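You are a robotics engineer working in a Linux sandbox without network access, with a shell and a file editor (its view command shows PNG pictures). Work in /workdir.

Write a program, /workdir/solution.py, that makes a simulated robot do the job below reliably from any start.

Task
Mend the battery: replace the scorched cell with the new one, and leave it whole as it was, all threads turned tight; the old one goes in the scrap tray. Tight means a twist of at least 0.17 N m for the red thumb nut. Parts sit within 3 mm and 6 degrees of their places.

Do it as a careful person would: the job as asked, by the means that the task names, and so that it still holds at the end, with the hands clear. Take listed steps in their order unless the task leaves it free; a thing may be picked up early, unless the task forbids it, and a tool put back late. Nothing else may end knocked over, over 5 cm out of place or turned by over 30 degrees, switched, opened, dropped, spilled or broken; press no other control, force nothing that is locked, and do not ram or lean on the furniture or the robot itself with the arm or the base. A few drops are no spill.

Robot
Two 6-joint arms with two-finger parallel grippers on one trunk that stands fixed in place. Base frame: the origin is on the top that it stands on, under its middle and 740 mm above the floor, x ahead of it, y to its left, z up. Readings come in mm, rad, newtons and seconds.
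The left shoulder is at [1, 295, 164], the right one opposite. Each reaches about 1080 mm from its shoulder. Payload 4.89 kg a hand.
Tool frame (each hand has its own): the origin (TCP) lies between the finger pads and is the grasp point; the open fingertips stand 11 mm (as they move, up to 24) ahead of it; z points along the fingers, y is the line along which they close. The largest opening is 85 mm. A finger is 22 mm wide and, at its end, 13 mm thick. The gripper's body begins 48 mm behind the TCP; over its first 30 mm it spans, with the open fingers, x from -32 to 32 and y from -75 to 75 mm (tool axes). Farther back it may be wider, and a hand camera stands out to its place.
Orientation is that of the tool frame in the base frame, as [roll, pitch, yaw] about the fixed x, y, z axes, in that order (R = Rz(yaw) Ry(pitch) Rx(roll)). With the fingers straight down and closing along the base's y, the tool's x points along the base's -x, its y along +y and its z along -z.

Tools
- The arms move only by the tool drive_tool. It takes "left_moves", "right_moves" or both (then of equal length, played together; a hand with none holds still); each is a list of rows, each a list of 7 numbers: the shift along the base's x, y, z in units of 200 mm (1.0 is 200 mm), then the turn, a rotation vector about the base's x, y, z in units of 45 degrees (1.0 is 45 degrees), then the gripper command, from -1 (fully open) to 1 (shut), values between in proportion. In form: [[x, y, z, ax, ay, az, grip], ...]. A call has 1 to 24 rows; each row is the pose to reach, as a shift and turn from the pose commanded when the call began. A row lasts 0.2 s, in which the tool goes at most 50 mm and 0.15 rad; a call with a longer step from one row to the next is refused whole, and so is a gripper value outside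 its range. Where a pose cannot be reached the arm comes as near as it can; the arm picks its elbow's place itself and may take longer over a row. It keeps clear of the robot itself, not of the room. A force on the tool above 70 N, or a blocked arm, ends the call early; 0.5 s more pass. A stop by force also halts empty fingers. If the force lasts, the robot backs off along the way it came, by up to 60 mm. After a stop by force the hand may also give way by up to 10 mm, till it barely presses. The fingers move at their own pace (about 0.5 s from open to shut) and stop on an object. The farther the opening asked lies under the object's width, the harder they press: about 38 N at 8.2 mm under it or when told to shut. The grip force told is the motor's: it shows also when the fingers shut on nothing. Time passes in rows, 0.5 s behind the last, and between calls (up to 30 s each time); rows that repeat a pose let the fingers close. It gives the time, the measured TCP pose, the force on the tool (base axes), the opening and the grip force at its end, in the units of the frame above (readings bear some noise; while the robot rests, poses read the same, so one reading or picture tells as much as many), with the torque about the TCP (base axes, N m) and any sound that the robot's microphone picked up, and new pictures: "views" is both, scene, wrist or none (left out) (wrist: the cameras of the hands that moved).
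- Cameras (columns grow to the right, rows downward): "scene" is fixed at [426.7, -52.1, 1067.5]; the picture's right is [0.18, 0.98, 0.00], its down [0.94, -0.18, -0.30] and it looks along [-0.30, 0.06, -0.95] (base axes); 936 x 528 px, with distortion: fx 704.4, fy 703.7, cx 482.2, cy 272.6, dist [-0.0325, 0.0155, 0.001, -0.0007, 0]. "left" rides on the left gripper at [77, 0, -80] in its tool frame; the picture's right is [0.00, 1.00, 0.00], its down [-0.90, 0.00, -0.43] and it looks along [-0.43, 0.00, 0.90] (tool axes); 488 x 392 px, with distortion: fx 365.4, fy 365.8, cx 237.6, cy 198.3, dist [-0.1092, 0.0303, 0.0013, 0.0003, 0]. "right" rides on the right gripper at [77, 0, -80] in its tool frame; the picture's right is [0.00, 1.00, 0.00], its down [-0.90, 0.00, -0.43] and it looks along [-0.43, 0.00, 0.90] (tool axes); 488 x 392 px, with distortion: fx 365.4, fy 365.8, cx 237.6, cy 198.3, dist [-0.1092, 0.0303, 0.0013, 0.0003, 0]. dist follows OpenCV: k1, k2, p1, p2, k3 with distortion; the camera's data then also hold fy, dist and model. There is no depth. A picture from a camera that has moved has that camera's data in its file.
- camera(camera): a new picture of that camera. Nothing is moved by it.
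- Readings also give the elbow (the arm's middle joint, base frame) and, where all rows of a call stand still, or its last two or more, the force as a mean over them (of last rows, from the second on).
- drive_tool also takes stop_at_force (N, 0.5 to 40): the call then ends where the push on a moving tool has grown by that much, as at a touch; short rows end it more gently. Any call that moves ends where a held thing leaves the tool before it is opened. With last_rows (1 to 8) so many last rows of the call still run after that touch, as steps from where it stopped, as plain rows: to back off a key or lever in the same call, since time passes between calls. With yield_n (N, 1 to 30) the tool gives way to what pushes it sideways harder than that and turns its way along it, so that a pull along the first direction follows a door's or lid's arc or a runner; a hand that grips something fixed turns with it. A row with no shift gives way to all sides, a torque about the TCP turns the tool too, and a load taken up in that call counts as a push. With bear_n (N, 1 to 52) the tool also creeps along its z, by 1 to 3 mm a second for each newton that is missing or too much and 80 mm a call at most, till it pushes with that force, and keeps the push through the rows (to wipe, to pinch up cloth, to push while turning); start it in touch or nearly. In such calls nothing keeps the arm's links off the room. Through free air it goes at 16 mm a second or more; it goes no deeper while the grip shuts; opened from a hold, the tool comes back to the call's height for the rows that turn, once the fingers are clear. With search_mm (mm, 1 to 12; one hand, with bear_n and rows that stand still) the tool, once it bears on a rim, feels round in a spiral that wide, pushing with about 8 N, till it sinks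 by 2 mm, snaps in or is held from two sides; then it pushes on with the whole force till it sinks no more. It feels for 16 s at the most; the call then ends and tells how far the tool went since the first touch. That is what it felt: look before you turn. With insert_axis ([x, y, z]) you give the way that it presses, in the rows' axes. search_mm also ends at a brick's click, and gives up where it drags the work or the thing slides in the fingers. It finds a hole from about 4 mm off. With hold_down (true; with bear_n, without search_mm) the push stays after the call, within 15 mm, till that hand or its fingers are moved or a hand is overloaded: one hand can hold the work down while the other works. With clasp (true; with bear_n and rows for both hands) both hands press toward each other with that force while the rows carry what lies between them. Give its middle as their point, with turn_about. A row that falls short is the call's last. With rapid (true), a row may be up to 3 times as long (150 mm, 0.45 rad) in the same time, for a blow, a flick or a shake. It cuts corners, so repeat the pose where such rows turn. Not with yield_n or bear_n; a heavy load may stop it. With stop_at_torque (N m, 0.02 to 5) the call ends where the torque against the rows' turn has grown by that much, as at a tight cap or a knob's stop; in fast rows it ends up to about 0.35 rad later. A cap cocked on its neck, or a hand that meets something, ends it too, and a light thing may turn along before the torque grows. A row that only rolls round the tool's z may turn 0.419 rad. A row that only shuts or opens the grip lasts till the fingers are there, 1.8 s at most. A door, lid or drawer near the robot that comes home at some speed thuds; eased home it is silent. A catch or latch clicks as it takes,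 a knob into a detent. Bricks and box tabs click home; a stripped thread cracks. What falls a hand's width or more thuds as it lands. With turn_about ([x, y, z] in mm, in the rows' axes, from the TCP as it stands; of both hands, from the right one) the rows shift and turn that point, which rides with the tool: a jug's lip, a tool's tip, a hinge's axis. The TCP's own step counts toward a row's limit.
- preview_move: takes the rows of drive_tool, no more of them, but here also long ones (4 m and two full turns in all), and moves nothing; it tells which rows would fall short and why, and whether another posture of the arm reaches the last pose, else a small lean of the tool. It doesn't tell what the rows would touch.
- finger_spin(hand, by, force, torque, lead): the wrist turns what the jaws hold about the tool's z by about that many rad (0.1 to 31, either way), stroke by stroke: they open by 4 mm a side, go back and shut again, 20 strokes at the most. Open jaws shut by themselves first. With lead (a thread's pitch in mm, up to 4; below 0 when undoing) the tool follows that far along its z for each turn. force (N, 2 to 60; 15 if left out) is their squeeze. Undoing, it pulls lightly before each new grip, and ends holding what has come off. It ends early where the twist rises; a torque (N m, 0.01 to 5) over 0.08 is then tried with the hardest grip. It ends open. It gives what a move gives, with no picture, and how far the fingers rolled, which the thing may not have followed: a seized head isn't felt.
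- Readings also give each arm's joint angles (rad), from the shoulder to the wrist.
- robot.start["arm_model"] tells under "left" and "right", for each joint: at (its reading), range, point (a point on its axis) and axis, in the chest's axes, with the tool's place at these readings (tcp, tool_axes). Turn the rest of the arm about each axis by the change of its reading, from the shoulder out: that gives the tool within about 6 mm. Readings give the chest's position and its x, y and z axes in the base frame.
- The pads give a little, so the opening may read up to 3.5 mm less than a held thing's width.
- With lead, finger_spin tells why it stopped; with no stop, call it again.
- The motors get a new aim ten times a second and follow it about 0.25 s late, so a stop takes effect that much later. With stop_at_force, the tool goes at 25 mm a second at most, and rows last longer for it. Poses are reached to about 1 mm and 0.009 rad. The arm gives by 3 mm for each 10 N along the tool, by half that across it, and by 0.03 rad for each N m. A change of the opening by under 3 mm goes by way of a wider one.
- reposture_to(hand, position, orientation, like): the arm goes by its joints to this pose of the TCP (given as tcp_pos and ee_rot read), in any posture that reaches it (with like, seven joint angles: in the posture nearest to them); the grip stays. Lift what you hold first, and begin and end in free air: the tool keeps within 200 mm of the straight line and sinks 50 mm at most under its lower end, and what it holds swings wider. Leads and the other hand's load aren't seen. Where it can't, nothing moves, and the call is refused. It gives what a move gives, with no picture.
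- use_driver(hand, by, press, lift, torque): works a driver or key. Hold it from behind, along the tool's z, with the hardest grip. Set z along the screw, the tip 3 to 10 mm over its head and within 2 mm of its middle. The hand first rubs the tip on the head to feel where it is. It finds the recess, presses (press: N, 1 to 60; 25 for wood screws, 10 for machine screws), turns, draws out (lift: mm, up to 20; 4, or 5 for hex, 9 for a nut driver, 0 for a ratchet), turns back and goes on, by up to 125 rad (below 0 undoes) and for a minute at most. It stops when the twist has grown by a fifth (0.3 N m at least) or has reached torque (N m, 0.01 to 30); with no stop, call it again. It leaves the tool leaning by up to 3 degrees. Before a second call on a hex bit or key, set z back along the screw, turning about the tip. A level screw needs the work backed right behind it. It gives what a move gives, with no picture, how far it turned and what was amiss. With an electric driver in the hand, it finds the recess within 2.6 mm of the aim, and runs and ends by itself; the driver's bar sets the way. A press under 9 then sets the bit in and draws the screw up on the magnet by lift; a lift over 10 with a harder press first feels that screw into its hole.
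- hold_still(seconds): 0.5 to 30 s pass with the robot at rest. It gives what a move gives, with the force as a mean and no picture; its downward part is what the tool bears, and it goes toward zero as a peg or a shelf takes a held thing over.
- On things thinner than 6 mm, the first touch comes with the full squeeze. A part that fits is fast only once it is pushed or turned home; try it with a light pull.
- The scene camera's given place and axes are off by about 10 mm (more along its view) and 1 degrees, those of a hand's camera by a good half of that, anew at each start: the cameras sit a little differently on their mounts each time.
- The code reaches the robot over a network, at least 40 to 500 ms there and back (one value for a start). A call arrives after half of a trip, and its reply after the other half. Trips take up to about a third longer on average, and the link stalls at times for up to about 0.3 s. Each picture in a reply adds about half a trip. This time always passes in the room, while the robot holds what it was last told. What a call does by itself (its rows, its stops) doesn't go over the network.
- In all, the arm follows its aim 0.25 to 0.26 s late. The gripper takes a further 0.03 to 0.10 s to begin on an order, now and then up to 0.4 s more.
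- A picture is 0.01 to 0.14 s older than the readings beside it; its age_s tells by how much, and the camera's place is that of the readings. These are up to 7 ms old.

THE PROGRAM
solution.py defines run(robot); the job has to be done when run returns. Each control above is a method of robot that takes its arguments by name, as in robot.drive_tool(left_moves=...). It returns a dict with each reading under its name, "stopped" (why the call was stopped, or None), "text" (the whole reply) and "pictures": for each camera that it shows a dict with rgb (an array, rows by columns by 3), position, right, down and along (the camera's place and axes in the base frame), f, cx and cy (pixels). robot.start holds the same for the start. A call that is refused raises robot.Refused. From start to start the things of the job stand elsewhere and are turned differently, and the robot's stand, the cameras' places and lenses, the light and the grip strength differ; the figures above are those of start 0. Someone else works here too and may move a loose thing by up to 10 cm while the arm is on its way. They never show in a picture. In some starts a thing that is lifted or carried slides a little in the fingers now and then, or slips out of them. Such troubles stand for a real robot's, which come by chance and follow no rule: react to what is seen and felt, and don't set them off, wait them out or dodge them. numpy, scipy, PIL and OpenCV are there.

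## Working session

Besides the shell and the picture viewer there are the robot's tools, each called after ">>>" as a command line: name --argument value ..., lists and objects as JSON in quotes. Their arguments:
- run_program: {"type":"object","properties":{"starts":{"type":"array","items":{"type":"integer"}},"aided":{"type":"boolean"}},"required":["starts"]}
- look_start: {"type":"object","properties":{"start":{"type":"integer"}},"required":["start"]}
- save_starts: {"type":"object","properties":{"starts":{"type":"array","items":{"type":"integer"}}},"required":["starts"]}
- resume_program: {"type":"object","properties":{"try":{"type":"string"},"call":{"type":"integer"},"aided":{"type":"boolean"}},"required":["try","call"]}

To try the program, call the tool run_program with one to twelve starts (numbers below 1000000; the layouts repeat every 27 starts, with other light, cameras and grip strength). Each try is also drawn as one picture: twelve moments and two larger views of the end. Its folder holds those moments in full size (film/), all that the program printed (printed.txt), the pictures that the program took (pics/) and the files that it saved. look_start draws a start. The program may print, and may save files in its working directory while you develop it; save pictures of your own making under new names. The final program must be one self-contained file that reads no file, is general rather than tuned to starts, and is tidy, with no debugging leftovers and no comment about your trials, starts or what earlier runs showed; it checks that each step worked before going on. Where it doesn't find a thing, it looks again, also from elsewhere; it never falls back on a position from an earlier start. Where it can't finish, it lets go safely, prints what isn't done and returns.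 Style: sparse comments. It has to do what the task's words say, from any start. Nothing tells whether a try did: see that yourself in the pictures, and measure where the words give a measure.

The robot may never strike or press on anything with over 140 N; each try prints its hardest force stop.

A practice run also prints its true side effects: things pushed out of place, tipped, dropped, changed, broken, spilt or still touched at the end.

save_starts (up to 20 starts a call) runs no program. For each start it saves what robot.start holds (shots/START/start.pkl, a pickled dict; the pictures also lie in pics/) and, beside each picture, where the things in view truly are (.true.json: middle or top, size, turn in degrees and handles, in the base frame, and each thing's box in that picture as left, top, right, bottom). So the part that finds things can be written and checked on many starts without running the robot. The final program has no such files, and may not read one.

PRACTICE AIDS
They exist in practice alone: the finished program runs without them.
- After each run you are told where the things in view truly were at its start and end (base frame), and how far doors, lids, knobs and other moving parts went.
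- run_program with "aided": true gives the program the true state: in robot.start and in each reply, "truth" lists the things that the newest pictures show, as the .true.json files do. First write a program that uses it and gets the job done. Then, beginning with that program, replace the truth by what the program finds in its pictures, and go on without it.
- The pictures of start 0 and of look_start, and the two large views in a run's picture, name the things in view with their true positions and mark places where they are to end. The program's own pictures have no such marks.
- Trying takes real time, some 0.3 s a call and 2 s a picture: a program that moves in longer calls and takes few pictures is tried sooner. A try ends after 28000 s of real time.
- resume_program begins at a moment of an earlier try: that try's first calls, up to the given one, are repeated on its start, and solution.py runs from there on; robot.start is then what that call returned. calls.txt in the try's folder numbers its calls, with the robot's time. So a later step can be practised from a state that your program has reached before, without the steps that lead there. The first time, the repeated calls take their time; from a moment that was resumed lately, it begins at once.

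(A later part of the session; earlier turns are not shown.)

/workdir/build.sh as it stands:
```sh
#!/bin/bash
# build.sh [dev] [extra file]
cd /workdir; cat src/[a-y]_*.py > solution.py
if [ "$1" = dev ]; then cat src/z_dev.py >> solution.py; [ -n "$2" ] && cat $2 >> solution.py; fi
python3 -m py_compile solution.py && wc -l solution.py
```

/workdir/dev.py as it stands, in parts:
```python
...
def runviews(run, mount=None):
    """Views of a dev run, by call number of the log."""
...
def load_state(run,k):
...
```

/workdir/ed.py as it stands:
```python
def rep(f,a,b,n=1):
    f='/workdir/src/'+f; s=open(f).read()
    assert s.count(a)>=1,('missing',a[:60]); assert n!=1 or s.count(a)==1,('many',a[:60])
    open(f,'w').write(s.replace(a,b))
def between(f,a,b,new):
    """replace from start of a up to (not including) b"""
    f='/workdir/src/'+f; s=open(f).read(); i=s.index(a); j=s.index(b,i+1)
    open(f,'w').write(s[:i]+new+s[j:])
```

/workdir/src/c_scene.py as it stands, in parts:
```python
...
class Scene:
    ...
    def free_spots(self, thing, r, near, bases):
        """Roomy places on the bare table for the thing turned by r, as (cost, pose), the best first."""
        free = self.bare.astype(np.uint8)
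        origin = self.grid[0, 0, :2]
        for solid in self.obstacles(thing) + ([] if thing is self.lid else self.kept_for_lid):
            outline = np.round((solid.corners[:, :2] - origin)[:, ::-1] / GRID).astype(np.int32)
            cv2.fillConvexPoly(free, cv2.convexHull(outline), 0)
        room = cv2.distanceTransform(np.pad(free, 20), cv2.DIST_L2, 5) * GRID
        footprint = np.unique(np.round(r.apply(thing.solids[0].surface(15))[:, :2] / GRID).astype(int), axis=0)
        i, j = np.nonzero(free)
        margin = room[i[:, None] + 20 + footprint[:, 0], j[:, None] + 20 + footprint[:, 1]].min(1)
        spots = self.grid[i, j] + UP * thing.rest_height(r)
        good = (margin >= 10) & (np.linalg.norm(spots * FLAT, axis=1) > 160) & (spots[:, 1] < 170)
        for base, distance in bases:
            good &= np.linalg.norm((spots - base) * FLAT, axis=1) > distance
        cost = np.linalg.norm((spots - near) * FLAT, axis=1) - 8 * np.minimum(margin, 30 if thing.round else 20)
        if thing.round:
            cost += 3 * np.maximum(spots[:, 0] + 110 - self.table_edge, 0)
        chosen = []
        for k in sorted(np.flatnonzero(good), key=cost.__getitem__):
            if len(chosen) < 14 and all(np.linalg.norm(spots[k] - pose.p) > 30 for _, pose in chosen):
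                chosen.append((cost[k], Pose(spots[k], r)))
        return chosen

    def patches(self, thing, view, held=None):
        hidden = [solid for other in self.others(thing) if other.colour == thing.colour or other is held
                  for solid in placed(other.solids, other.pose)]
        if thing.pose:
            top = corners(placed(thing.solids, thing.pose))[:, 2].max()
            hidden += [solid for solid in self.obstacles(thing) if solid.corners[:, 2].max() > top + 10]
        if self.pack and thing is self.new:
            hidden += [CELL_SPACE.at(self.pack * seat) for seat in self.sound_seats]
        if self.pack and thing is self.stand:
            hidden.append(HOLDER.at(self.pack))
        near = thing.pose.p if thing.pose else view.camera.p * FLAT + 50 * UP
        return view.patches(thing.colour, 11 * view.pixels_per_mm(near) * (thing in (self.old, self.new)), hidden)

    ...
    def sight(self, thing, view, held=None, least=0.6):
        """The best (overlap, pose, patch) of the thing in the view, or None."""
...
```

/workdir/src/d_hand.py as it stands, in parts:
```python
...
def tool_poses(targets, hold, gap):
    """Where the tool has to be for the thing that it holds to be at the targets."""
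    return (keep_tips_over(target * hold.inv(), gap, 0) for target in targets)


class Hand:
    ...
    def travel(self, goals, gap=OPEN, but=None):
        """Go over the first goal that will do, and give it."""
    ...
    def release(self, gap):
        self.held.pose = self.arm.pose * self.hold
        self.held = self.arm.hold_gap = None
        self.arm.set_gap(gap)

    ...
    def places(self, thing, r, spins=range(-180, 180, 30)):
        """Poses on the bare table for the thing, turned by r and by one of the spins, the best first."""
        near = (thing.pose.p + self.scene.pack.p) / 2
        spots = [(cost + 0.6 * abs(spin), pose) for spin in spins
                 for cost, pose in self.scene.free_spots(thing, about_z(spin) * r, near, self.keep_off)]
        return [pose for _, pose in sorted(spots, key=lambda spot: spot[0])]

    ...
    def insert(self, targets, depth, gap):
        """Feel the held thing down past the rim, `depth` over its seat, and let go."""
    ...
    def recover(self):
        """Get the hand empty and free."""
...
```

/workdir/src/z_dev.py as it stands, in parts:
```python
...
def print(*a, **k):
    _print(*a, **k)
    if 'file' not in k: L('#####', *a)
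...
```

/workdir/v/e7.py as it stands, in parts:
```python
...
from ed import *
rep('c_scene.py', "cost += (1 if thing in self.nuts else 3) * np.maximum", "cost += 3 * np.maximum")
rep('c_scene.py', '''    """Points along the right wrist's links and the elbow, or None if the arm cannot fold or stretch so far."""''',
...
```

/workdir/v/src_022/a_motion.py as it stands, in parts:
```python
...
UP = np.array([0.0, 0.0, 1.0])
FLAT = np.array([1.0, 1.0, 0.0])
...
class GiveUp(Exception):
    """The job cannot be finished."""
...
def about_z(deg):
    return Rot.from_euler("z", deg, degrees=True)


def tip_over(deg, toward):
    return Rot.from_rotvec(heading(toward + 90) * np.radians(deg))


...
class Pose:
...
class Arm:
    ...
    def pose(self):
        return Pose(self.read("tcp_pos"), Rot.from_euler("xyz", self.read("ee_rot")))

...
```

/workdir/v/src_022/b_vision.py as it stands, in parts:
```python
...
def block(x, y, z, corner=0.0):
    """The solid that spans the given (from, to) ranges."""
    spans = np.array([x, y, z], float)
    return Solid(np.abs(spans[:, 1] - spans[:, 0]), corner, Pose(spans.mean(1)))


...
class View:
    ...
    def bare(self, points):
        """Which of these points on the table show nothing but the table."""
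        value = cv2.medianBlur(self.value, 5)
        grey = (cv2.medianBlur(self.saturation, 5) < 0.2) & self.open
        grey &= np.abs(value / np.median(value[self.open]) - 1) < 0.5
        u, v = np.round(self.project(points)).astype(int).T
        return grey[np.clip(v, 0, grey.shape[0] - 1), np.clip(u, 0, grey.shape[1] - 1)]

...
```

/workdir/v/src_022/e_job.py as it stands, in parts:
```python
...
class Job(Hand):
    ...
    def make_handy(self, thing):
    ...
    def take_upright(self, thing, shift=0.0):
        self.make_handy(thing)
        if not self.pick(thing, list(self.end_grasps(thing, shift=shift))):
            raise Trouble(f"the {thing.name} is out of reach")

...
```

View /workdir/runs/023_start104/film.png

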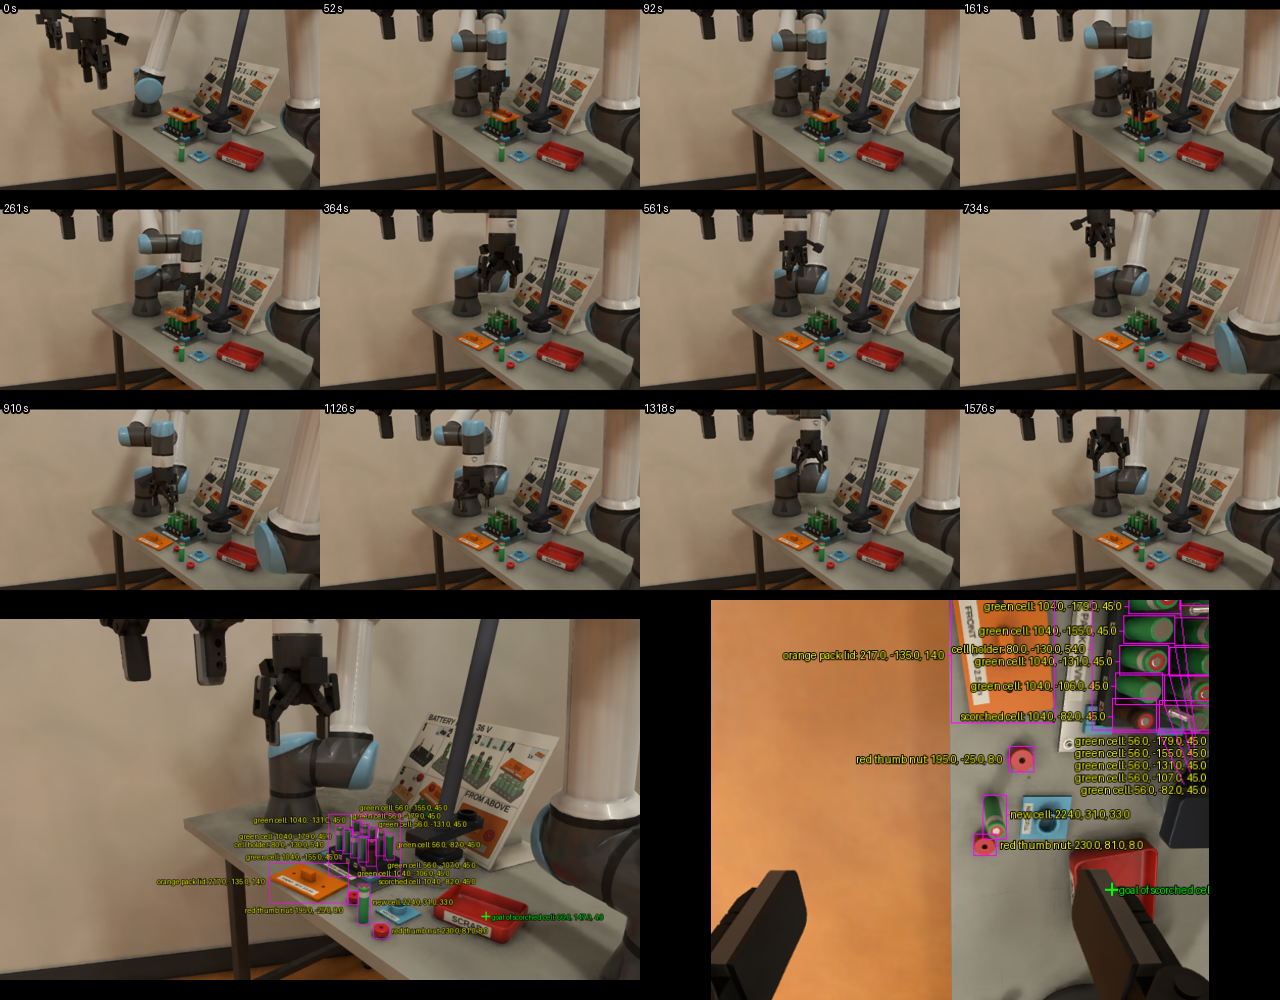

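```bash
cd /workdir; cat > v/t_g.py <<'EOF'
import sys; sys.path.insert(0,'/workdir')
from dev import *
import os
for d in sorted(glob.glob('/workdir/runs/02[03]_start*')):
    run=os.path.basename(d)
    try: sc=load_state(run,5).scene
    except Exception as e: sc=load_state(run,4).scene
    xs=sc.grid[sc.bare][:,0]
    rows=sc.bare.sum(1); print(run,(sc.table_edge-sc.pack.p[0]).round(),(xs.max()-sc.pack.p[0]).round(),rows[int(sc.table_edge/5)-2:int(sc.table_edge/5)+4],'nuts',[(n.pose.p-sc.pack.p)[:2].round() for n in sc.nuts],'lid',(sc.lid.pose.p-sc.pack.p)[:2].round(),'new',(sc.new.pose.p-sc.pack.p)[:2].round())
EOF
python3 v/t_g.py | sed 's/array//g; s/[().]//g; s/  */ /g'
```

```text
020_start10 1900 1900 [160 160 160 0 0 0] nuts [[130, 105], [151, 155]] lid [135 -0] new [ 81 125]
020_start14 1850 1900 [158 158 158 67 0 0] nuts [[ 113, -104], [114, 106]] lid [130 0] new [ 55 124]
020_start16 1850 1900 [160 160 160 71 0 0] nuts [[116, 104], [ 139, -104]] lid [131 -0] new [-10 138]
020_start17 1850 1900 [159 159 159 22 0 0] nuts [[115, 105], [ 140, -105]] lid [131 0] new [ 31 130]
020_start21 1850 2050 [159 158 158 25 4 4] nuts [[ 20, -140], [ 70, -140]] lid [130 21] new [154 -71]
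020_start22 1850 1900 [159 159 159 85 0 0] nuts [[ 10, 160], [116, 106]] lid [130 1] new [156 168]
020_start23 1900 1900 [160 160 160 0 0 0] nuts [[114, 104], [160, 100]] lid [135 -0] new [144 161]
020_start25 1900 1900 [160 160 160 0 0 0] nuts [[115, 106], [150, 156]] lid [135 -0] new [-101 -52]
020_start26 1900 1900 [160 160 156 0 0 0] nuts [[100, 90], [150, 170]] lid [134 -5] new [125 122]
020_start6 1900 1900 [159 158 114 0 0 0] nuts [[ 20, -140], [ 70, -140]] lid [135 -0] new [115 105]
023_start100 1900 1900 [159 159 94 0 0 0] nuts [[115, 104], [130, -99]] lid [130 0] new [ 30 131]
023_start101 1850 1900 [160 159 159 26 0 0] nuts [[114, 106], [ 41, 120]] lid [129 1] new [ 105 -129]
023_start102 1850 2100 [160 158 158 71 0 3] nuts [[ 19, -140], [ 70, -140]] lid [130 21] new [154 -71]
023_start103 1900 1900 [160 160 115 0 0 0] nuts [[ 15, 150], [115, -70]] lid [136 35] new [157 168]
023_start104 1900 1950 [160 160 150 1 0 0] nuts [[115, 106], [150, 211]] lid [0 0] new [144 161]
023_start105 1850 1900 [160 159 159 54 0 0] nuts [[116, 105], [ 130, -100]] lid [130 -0] new [ 16 151]
023_start106 1900 1900 [160 160 159 0 0 0] nuts [[114, 105], [150, 154]] lid [134 -1] new [-101 -52]
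023_start107 1900 1900 [160 160 134 0 0 0] nuts [[100, 90], [149, 171]] lid [135 -5] new [126 123]
023_start108 1850 1900 [160 160 160 59 0 0] nuts [[114, 81], [ 25, 127]] lid [136 -25] new [ 10 159]
023_start109 1850 1900 [160 160 160 70 0 0] nuts [[ 11, 160], [114, 105]] lid [130 -69] new [117 20]
```

```bash
cd /workdir; cat > v/e8.py <<'EOF'
import sys; sys.path.insert(0,'/workdir')
from ed import *
rep('c_scene.py', '''        if self.pack and thing is self.new:
''', '''        if self.bare.any():
            hidden.append(block((self.table_edge - 4, 3000), (-3000, 3000), (-1, 0)))
        if self.pack and thing is self.new:
''')
rep('c_scene.py', "30 if thing.round else 20)", "30 if thing is self.new else 20)")
EOF
python3 v/e8.py; cat > v/t_g.py <<'EOF'
import sys; sys.path.insert(0,'/workdir')
from dev import *
eye,V=runviews('023_start104'); job=load_state('023_start104',4); sc=job.scene
for n in (118,121,125,131,134,138,144,147):
    sc.lid.pose=Pose([210,-130,80]) if n<125 else None if n in (125,138) else Pose([217,-135,3.5],about_z(9))
    s=sc.sight(sc.lid,V[n]); print(n,s and (round(s[0],2),s[1].p,s[1].yaw))
EOF
python3 v/t_g.py
cat > v/droptest.py <<'EOF'
DEV_TIME = 1100
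_rng = np.random.default_rng(5)
def drop_test(self, thing, again):
    if not again:
        self.take_upright(thing)
        now = self.arm.pose * self.hold
        spots = sorted(self.places(thing, now.r, (0,)), key=lambda p: p.p[0])
        lean = tip_over(_rng.uniform(15, 50), _rng.uniform(-60, 60))
        if self.travel(tool_poses([Pose(p.p * FLAT + UP * 95, r * p.r) for r in (lean, Rot.identity()) for p in spots], self.hold, 40), 40):
            self.release(thing.width + 14); thing.pose = Pose(thing.pose.p * FLAT + 80 * UP)
            print('DROPPED', thing.name, thing.pose.p)
    self.make_handy(thing)
_steps = Job.steps
def steps(self):
    global _rng
    _rng = np.random.default_rng(int(self.arm.robot.start['pictures']['right']['rgb'].sum()))
    s = _steps(self); sc = self.scene
    return s[:3] + [('drop', functools.partial(drop_test, self, t)) for t in [sc.nuts[0]] * 5 + [sc.new] * 2]
Job.steps = steps
_att = Job.attempt
def attempt(self, step):
    for count in range(3):
        try:
            if count: self.recover()
            return step(count > 0)
        except Trouble as trouble: print(f"Trouble: {trouble}.")
    if step.args[1] is self.scene.new: raise GiveUp('x')
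    self.scene.nuts[0].pose = None
    _lost.append(1)
_lost = []
_dt = drop_test
def drop_test(self, thing, again):
    if not (_lost and thing is not self.scene.new): _dt(self, thing, again)
Job.attempt = attempt
EOF
./build.sh dev v/droptest.py
```

```text
118 (np.float64(0.99), array([ 216.63, -135.59,    3.5 ]), np.float64(-170.87912345113327))
121 (np.float64(0.99), array([ 216.51, -135.27,    3.5 ]), np.float64(-170.90041775784385))
125 (np.float64(0.99), array([ 217.1, -135.4,    3.5]), np.float64(-170.65203802744384))
131 (np.float64(0.99), array([ 216.85, -135.57,    3.5 ]), np.float64(9.049695531121003))
134 (np.float64(0.99), array([ 216.61, -135.01,    3.5 ]), np.float64(-170.86631517695486))
138 (np.float64(0.63), array([ 190.05, -117.04,    3.5 ]), np.float64(99.68376187424384))
144 (np.float64(0.99), array([ 216.81, -135.79,    3.5 ]), np.float64(9.121688038159302))
147 (np.float64(0.99), array([ 216.86, -135.08,    3.5 ]), np.float64(9.070204386546697))
1690 solution.py
```

```bash
cd /workdir && ls && wc -l src/*.py && cat build.sh && cat v/droptest.py
```

```text
__pycache__
base.py
build.sh
dev.py
ed.py
lg.sh
mkres.py
mont.py
pics
runs
shots
solution.py
src
start0
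util.py
v
  239 src/a_motion.py
  226 src/b_vision.py
  320 src/c_scene.py
  340 src/d_hand.py
  413 src/e_job.py
  118 src/z_dev.py
 1656 total
#!/bin/bash
# build.sh [dev] [extra file]
cd /workdir; cat src/[a-y]_*.py > solution.py
if [ "$1" = dev ]; then cat src/z_dev.py >> solution.py; [ -n "$2" ] && cat $2 >> solution.py; fi
python3 -m py_compile solution.py && wc -l solution.py
DEV_TIME = 1100
_rng = np.random.default_rng(5)
def drop_test(self, thing, again):
    if not again:
        self.take_upright(thing)
        now = self.arm.pose * self.hold
        spots = sorted(self.places(thing, now.r, (0,)), key=lambda p: p.p[0])
        lean = tip_over(_rng.uniform(15, 50), _rng.uniform(-60, 60))
        if self.travel(tool_poses([Pose(p.p * FLAT + UP * 95, r * p.r) for r in (lean, Rot.identity()) for p in spots], self.hold, 40), 40):
            self.release(thing.width + 14); thing.pose = Pose(thing.pose.p * FLAT + 80 * UP)
            print('DROPPED', thing.name, thing.pose.p)
    self.make_handy(thing)
_steps = Job.steps
def steps(self):
    global _rng
    _rng = np.random.default_rng(int(self.arm.robot.start['pictures']['right']['rgb'].sum()))
    s = _steps(self); sc = self.scene
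    return s[:3] + [('drop', functools.partial(drop_test, self, t)) for t in [sc.nuts[0]] * 5 + [sc.new] * 2]
Job.steps = steps
_att = Job.attempt
def attempt(self, step):
    for count in range(3):
        try:
            if count: self.recover()
            return step(count > 0)
        except Trouble as trouble: print(f"Trouble: {trouble}.")
    if step.args[1] is self.scene.new: raise GiveUp('x')
    self.scene.nuts[0].pose = None
    _lost.append(1)
_lost = []
_dt = drop_test
def drop_test(self, thing, again):
    if not (_lost and thing is not self.scene.new): _dt(self, thing, again)
Job.attempt = attempt
```

```bash
cd /workdir && cat src/a_motion.py src/z_dev.py
```

```text
"""Replace the scorched cell of the battery pack, with the right arm and its hand camera.

Lengths are in mm and angles in degrees, unless a name says otherwise.
"""
import contextlib
import copy
import functools
import itertools

import cv2
import numpy as np
from scipy.optimize import least_squares
from scipy.spatial.transform import Rotation as Rot

UP = np.array([0.0, 0.0, 1.0])
FLAT = np.array([1.0, 1.0, 0.0])
FLIP = Rot.from_euler("x", 180, degrees=True)
OPEN, SHUT = 85.0, 0.0
MAX_CALLS = 4000


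class Trouble(Exception):
    """A step went wrong in a way that a new look and a new attempt may mend."""


class GiveUp(Exception):
    """The job cannot be finished."""


def unit(v):
    return np.asarray(v, float) / max(np.linalg.norm(v), 1e-9)


def heading(deg):
    return np.array([np.cos(np.radians(deg)), np.sin(np.radians(deg)), 0.0])


def bearing(v):
    return np.degrees(np.arctan2(v[1], v[0]))


def about_z(deg):
    return Rot.from_euler("z", deg, degrees=True)


def tip_over(deg, toward):
    return Rot.from_rotvec(heading(toward + 90) * np.radians(deg))


def swing(a, b):
    """The shortest rotation that takes direction a to direction b."""
    axis = np.cross(a, b)
    return Rot.from_rotvec(unit(axis) * np.arctan2(np.linalg.norm(axis), np.dot(a, b)))


def nearest_rest(r):
    """The orientation nearest to r in which a round thing stands on either end or lies."""
    axis = r.apply(UP)
    return swing(axis, unit(axis * (UP if abs(axis[2]) > 0.7 else FLAT))) * r


class Pose:
    def __init__(self, p=(0, 0, 0), r=None):
        self.p = np.array(p, float)
        self.r = Rot.identity() if r is None else r

    def __mul__(self, other):
        return Pose(self.p + self.r.apply(other.p), self.r * other.r)

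    def inv(self):
        return Pose(-self.r.inv().apply(self.p), self.r.inv())

    def to_world(self, points):
        return np.asarray(points, float) @ self.r.as_matrix().T + self.p

    def to_local(self, points):
        return (np.asarray(points, float) - self.p) @ self.r.as_matrix()

    def axis(self, i):
        return self.r.as_matrix()[:, i]

    def shifted(self, d):
        return Pose(self.p + d, self.r)

    def raised_to(self, z):
        return self.shifted(UP * max(z - self.p[2], 0))

    def spun(self, deg):
        return Pose(self.p, about_z(deg) * self.r)

    @property
    def yaw(self):
        return bearing(self.axis(0))


def hand_down(yaw, lean=0.0, toward=0.0):
    """Fingers down, the camera on the side `yaw`, the wrist leaning to the side `toward`."""
    return tip_over(lean, toward) * about_z(yaw) * FLIP


def lean_and_yaw(r):
    """In rad; the yaw is given on the branch that the wrist's last joint can follow."""
    lean = swing(UP, -r.apply(UP))
    yaw = Pose(r=lean.inv() * r).yaw
    return np.append(lean.as_rotvec(), np.radians((yaw + 300) % 360 - 300))


def hand_yaw(pose):
    return np.degrees(lean_and_yaw(pose.r)[3])


def between(a, b, f):
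    v = (1 - f) * lean_and_yaw(a.r) + f * lean_and_yaw(b.r)
    return Pose((1 - f) * a.p + f * b.p, Rot.from_rotvec(v[:3]) * Rot.from_rotvec(UP * v[3]) * FLIP)


def tip_reach(gap):
    """How far the fingertips stand ahead of the TCP at this opening."""
    return float(np.interp(gap, [0, 17, 33, 50, 70, 85], [24.0, 24.4, 23.3, 21.0, 16.5, 11.0]))


class Arm:
    def __init__(self, robot, hand):
        self.robot, self.hand = robot, hand
        self.reply = robot.start
        self.gap_aim = OPEN
        self.hold_gap = None
        self.calls = 0
        self.base = np.array(robot.start["arm_model"][hand]["point"][0]) * FLAT

    def read(self, name):
        return np.array(self.reply[f"{self.hand}_{name}"], float)

    @property
    def pose(self):
        return Pose(self.read("tcp_pos"), Rot.from_euler("xyz", self.read("ee_rot")))

    @property
    def gap(self):
        return float(self.read("finger_gap"))

    def call(self, name, **args):
        self.calls += 1
        if self.calls > MAX_CALLS:
            raise GiveUp("too many attempts")
        try:
            reply = getattr(self.robot, name)(**args)
        except self.robot.Refused as refusal:
            raise Trouble(f"a move was refused: {refusal}") from None
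        if f"{self.hand}_tcp_pos" in reply:
            self.reply = reply
        return reply

    def rows(self, steps):
        start, rows, last = self.pose, [], np.zeros(3)
        for pose, gap in steps:
            turn = (pose.r * start.r.inv()).as_rotvec()
            last = min(turn, turn - 2 * np.pi * unit(turn), key=lambda v: np.linalg.norm(v - last))
            grip = np.clip(1 - 2 * gap / OPEN, -1, 1)
            rows.append([float(v) for v in (*(pose.p - start.p) / 200, *last / (np.pi / 4), grip)])
        return {f"{self.hand}_moves": rows}

    def play(self, steps, **options):
        """Run (pose, gap) rows. Tells whether a stop that was asked for ended them."""
        stopped = self.call("drive_tool", **self.rows(steps), **options)["stopped"]
        self.gap_aim = steps[-1][1]
        if self.hold_gap and abs(self.gap - self.hold_gap) > 1.6:
            raise Trouble("the held thing has slipped")
        if stopped and not options:
            raise Trouble(stopped)
        return bool(stopped)

    def move(self, goal, gap=None, step=40.0, turn_step=8.0, **options):
        start, gap = self.pose, self.gap_aim if gap is None else gap
        turn = np.degrees(lean_and_yaw(goal.r) - lean_and_yaw(start.r))
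        angle = np.linalg.norm(turn[:3]) + abs(turn[3])
        n = int(max(np.linalg.norm(goal.p - start.p) / step, angle / turn_step)) + 1
        shares = [0.4 / n, *(np.arange(1, n) / n), 1 - 0.4 / n, 1.0] if n > 1 else [1.0]
        steps = [(between(start, goal, f), gap) for f in shares]
        for i in range(0, len(steps), 20):
            if self.play(steps[i:i + 20], **options):
                return True
        if np.linalg.norm(self.pose.p - goal.p) > 8:
            raise Trouble("a pose was not reached")
        return False

    def settle(self, goal):
        """Take out the small error with which a pose is reached."""
        for _ in range(3):
            if np.linalg.norm(goal.p - self.pose.p) < 0.6 or np.linalg.norm(self.read("contact_force")) > 5:
                break
            self.move(goal)

    def approach(self, goal):
        if self.feel_to(goal, 5.0, 10.0):
            raise Trouble("the hand met something on its way")

    def feel(self, rise, force=3.0, step=2.0):
        """Go up by `rise`, or down, until something resists; tells whether it did."""
        return self.feel_to(self.pose.shifted(UP * rise), force, step)

    def feel_to(self, goal, force=3.0, step=2.0):
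        """A stop counts only if a second push ends at the same place."""
        last = None
        for _ in range(6):
            if not self.move(goal, step=step, stop_at_force=force):
                return False
            if last is not None and np.linalg.norm(self.pose.p - last) < 1.5:
                break
            last = self.pose.p
        return True

    def set_gap(self, gap):
        self.play([(self.pose, gap)])

    def weight(self):
        self.call("hold_still", seconds=1.0)
        return -self.read("contact_force")[2]

    def can_follow(self, poses):
        legs = zip([self.pose, *poses], poses)
        steps = [(between(a, b, f), self.gap_aim) for a, b in legs for f in (1 / 3, 2 / 3, 1)]
        try:
            return "fall short" not in self.call("preview_move", **self.rows(steps))["text"]
        except Trouble:
            return False

    def turn_aside(self, direction):
        """Swing the arm about its base till the hand is in that direction, high over the table."""
        self.call("hold_still", seconds=0.5)
        start = self.pose
        offset = (start.p - self.base) * FLAT
        sweep, radius = direction - bearing(offset), np.linalg.norm(offset)
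        steps = []
        for f in np.linspace(0, 1, 25)[1:]:
            p = self.base + heading(bearing(offset) + sweep * f) * (radius + (560 - radius) * f)
            p[2] = start.p[2] + (420 - start.p[2]) * min(1, 3 * f)
            steps.append((Pose(p, about_z(sweep * f) * start.r), OPEN))
        self.play(steps)


# ---------------------------------------------------------------- dev hooks
import pickle, time
np.set_printoptions(precision=1, suppress=True, linewidth=200)
_log = open('log.txt', 'w'); _meta = []; _state = {'truth': [], 'n': 0, 't': 0, 't0': None}
def L(*a): print('%6.1f' % _state['t'], *a, file=_log, flush=True)
def _ps(p): return 'None' if p is None else '%s z%s yaw %.0f' % (p.p, np.array2string(p.axis(2), precision=2), p.yaw)
def _truth(name):
    key = {'nut': 'nut', 'lid': 'lid', 'new cell': 'new', 'scorched cell': 'scorched', 'scrap tray': 'tray'}.get(name, '??')
    return [(t.get('centre') or t.get('top'), t.get('yaw'), t.get('tilt')) for t in _state['truth'] if key in t['name'] and 'goal' not in t['name']]
_call = Arm.call
def call(self, name, **args):
    r = _call(self, name, **args); _state['n'] += 1; _state['t'] = r.get('time_s', _state['t'])
    if _state['t0'] is None: _state['t0'] = _state['t']
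    if r.get('truth') is not None and name == 'camera': _state['truth'] = r['truth']
    opts = {k: v for k, v in args.items() if 'moves' not in k}
    if name == 'preview_move':
        if 'fall short' in r['text']: L(_state['n'], 'preview', r['text'][:200].replace('\n', ' '))
    else:
        known = ('left_', 'right_', 'chest', 'time_s', 'right joints', 'left joints', 'stopped in', 'Picture', 'picture')
        extra = [x[:160] for x in r['text'].split('\n') if x and not x.startswith(known)]
        L(_state['n'], self.hand[0], name[:5], opts or '', self.pose.p, 'yaw %.0f' % hand_yaw(self.pose), 'lean %.1f' % np.degrees(np.linalg.norm(lean_and_yaw(self.pose.r)[:3])),
          'gap %.1f' % self.gap, 'F', self.read('contact_force'), 'Tz %.2f' % self.read('wrist_torque')[2], (r['stopped'] or '')[:260], *(extra if name != 'camera' else []))
    if name == 'camera':
        p = {k: v for k, v in r['pictures']['right'].items() if k != 'rgb'}
        p.update(n=_state['n'], tcp=self.read('tcp_pos'), rot=self.read('ee_rot'), gap=self.gap, truth=r.get('truth')); _meta.append(p)
        if _job and _job[0].eye: p['mount'] = (_job[0].eye.mount.p, _job[0].eye.mount.r.as_rotvec()); p['poses'] = [t.pose and (t.pose.p, t.pose.r.as_rotvec()) for t in _job[0].scene.things]; p['pack'] = _job[0].scene.pack and (_job[0].scene.pack.p, _job[0].scene.pack.r.as_rotvec())
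        pickle.dump(_meta, open('meta.pkl', 'wb'))
    if _state['t'] - _state['t0'] > DEV_TIME: raise SystemExit('dev time budget')
    return r
Arm.call = call
def _wrap(cls, name, fmt):
    f = getattr(cls, name)
    def g(self, *a, **k):
        r = f(self, *a, **k); L('   >', name, fmt(self, r, *a, **k)); return r
    setattr(cls, name, g)
_wrap(Scene, 'sight', lambda s, r, th, *a, **k: (th.name, r and ('%.2f' % r[0], _ps(r[1]))))
_wrap(Scene, 'locate', lambda s, r, th, *a: (th.name, r, _ps(th.pose), 'TRUE', _truth(th.name)))
_wrap(Scene, 'refit', lambda s, r, th, v, *a, **k: (th.name, _ps(r), 'was', _ps(th.pose), 'tool-d', r and str(v.tool.to_local(r.p) - v.tool.to_local(th.pose.p)), 'TRUE', _truth(th.name)))
_wrap(Scene, 'calibrate', lambda s, r, eye, v: (_ps(s.pack), str(eye.mount.p), _truth('lid')))
_wrap(Job, 'inspect_cells', lambda s, r, a: (_ps(s.socket), s.socket_yaw, s.socket_shift, s.scene.plus_up))
_wrap(Hand, 'draw_clear', lambda s, r, th: (th.name, _ps(th.pose)))
_wrap(Job, 'socket_holds', lambda s, r, c: (c.name, r))
_print = print
def print(*a, **k):
    _print(*a, **k)
    if 'file' not in k: L('#####', *a)
_job = []
_init = Job.__init__
def init(self, robot):
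    _init(self, robot); _job.append(self)
Job.__init__ = init
def _slide(s, r, *a):
    if s.arm.robot.start.get('truth') is None: return ''
    s.look(); off = {'nut': -3, 'lid': 10}.get(s.held.name, 0); want = s.held.pose.to_world([0, 0, off])
    t = min(_truth(s.held.name), key=lambda t: np.linalg.norm(np.array(t[0]) - want), default=None)
    return s.held.name, 'SLIDE', t and str(np.array(t[0]) - want), t and t[1:]
_wrap(Hand, 'carry_over', _slide)
DEV_TIME = 2000
import io, base64, zlib
class _P(pickle.Pickler):
    def persistent_id(self, o):
        if isinstance(o, type) and globals().get(o.__name__) is o and o.__name__ != 'Rot': return o.__name__
        if _job and o is _job[0].arm.robot: return 'robot'
        if _job and (o is _job[0].arm.reply or o is _job[0].left.reply): return 'reply'
_attempt = Job.attempt
def attempt(self, step):
    k = _state['step'] = _state.get('step', -1) + 1
    if k:
        with open('state_%d_%d.pkl' % (k, _state['n']), 'wb') as f: _P(f).dump(self.__dict__)
    return _attempt(self, step)
Job.attempt = attempt
def restore(blob, k, n, last=99):
    def init(self, robot):
        u = pickle.Unpickler(io.BytesIO(zlib.decompress(base64.b64decode(blob))))
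        u.persistent_load = lambda s: robot if s == 'robot' else robot.start if s == 'reply' else globals()[s]
        _init(self, robot); self.__dict__.update(u.load()); _job.append(self); _state['step'] = k - 1; _state['n'] = n
    Job.__init__ = init
    steps = Job.steps
    Job.steps = lambda self: steps(self)[k:last + 1]
FAULTS = []   # [thing name, step, moves since the lift, share of that move]
STRESS, SEED = 0, 0
def quick():
    class Skip(Exception): pass
    def run_down(self, seat): raise Skip
    put = Job.put_nut_on
    def put_nut_on(self, i, again):
        try: put(self, i, again)
        except Skip: self.scene.nuts[i].pose = self.seat_of(i).shifted(UP * 6)
    Job.run_down = run_down; Job.put_nut_on = put_nut_on; Job.retighten = lambda *a: None
_move = Arm.move
def move(self, goal, *a, **k):
    job = _job[0] if _job else None
    if job and job.held and STRESS and (job.held.name, _state['step']) not in _state.setdefault('seen', set()):
        _state['seen'].add((job.held.name, _state['step']))
        rng = _state.setdefault('rng', np.random.default_rng(SEED + int(self.robot.start['pictures']['right']['rgb'].sum())))
        if rng.random() < STRESS: FAULTS.append([job.held.name, _state['step'], int(rng.choice([1, 2, 3], p=[.2, .55, .25])), float(rng.uniform(0.15, 1))])
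    if not (job and job.held): _state['moves'] = 0
    elif np.linalg.norm(goal.p - self.pose.p) > 15:
        _state['moves'] = _state.get('moves', 0) + 1
        for f in FAULTS:
            if f[0] == job.held.name and f[1] == _state['step'] and f[2] == _state['moves']:
                FAULTS.remove(f); start = self.pose; d = np.linalg.norm(goal.p - start.p)
                n = int(max(d / (10 if k else 40), (goal.r * start.r.inv()).magnitude() / 0.12)) + 1
                i = max(int(round(n * f[3])), 1)
                if i > 18: _move(self, between(start, goal, (i - 18) / n))
                self.call('drive_tool', **self.rows([(between(start, goal, min(j / n, 1)), SHUT if j < i else job.held.width + 12) for j in range(max(i - 17, 1), i + 3)]))
                self.call('drive_tool', **self.rows([(self.pose, SHUT)])); self.gap_aim = SHUT
                print('INJECTED drop', f, self.pose.p); raise Trouble('the held thing has slipped')
    return _move(self, goal, *a, **k)
Arm.move = move
def begin_again():
    steps = Job.steps
    def first_again(self):
        s = steps(self); name, f = s[0]
        return [(name, lambda again: f(True))] + s[1:]
    Job.steps = first_again
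```

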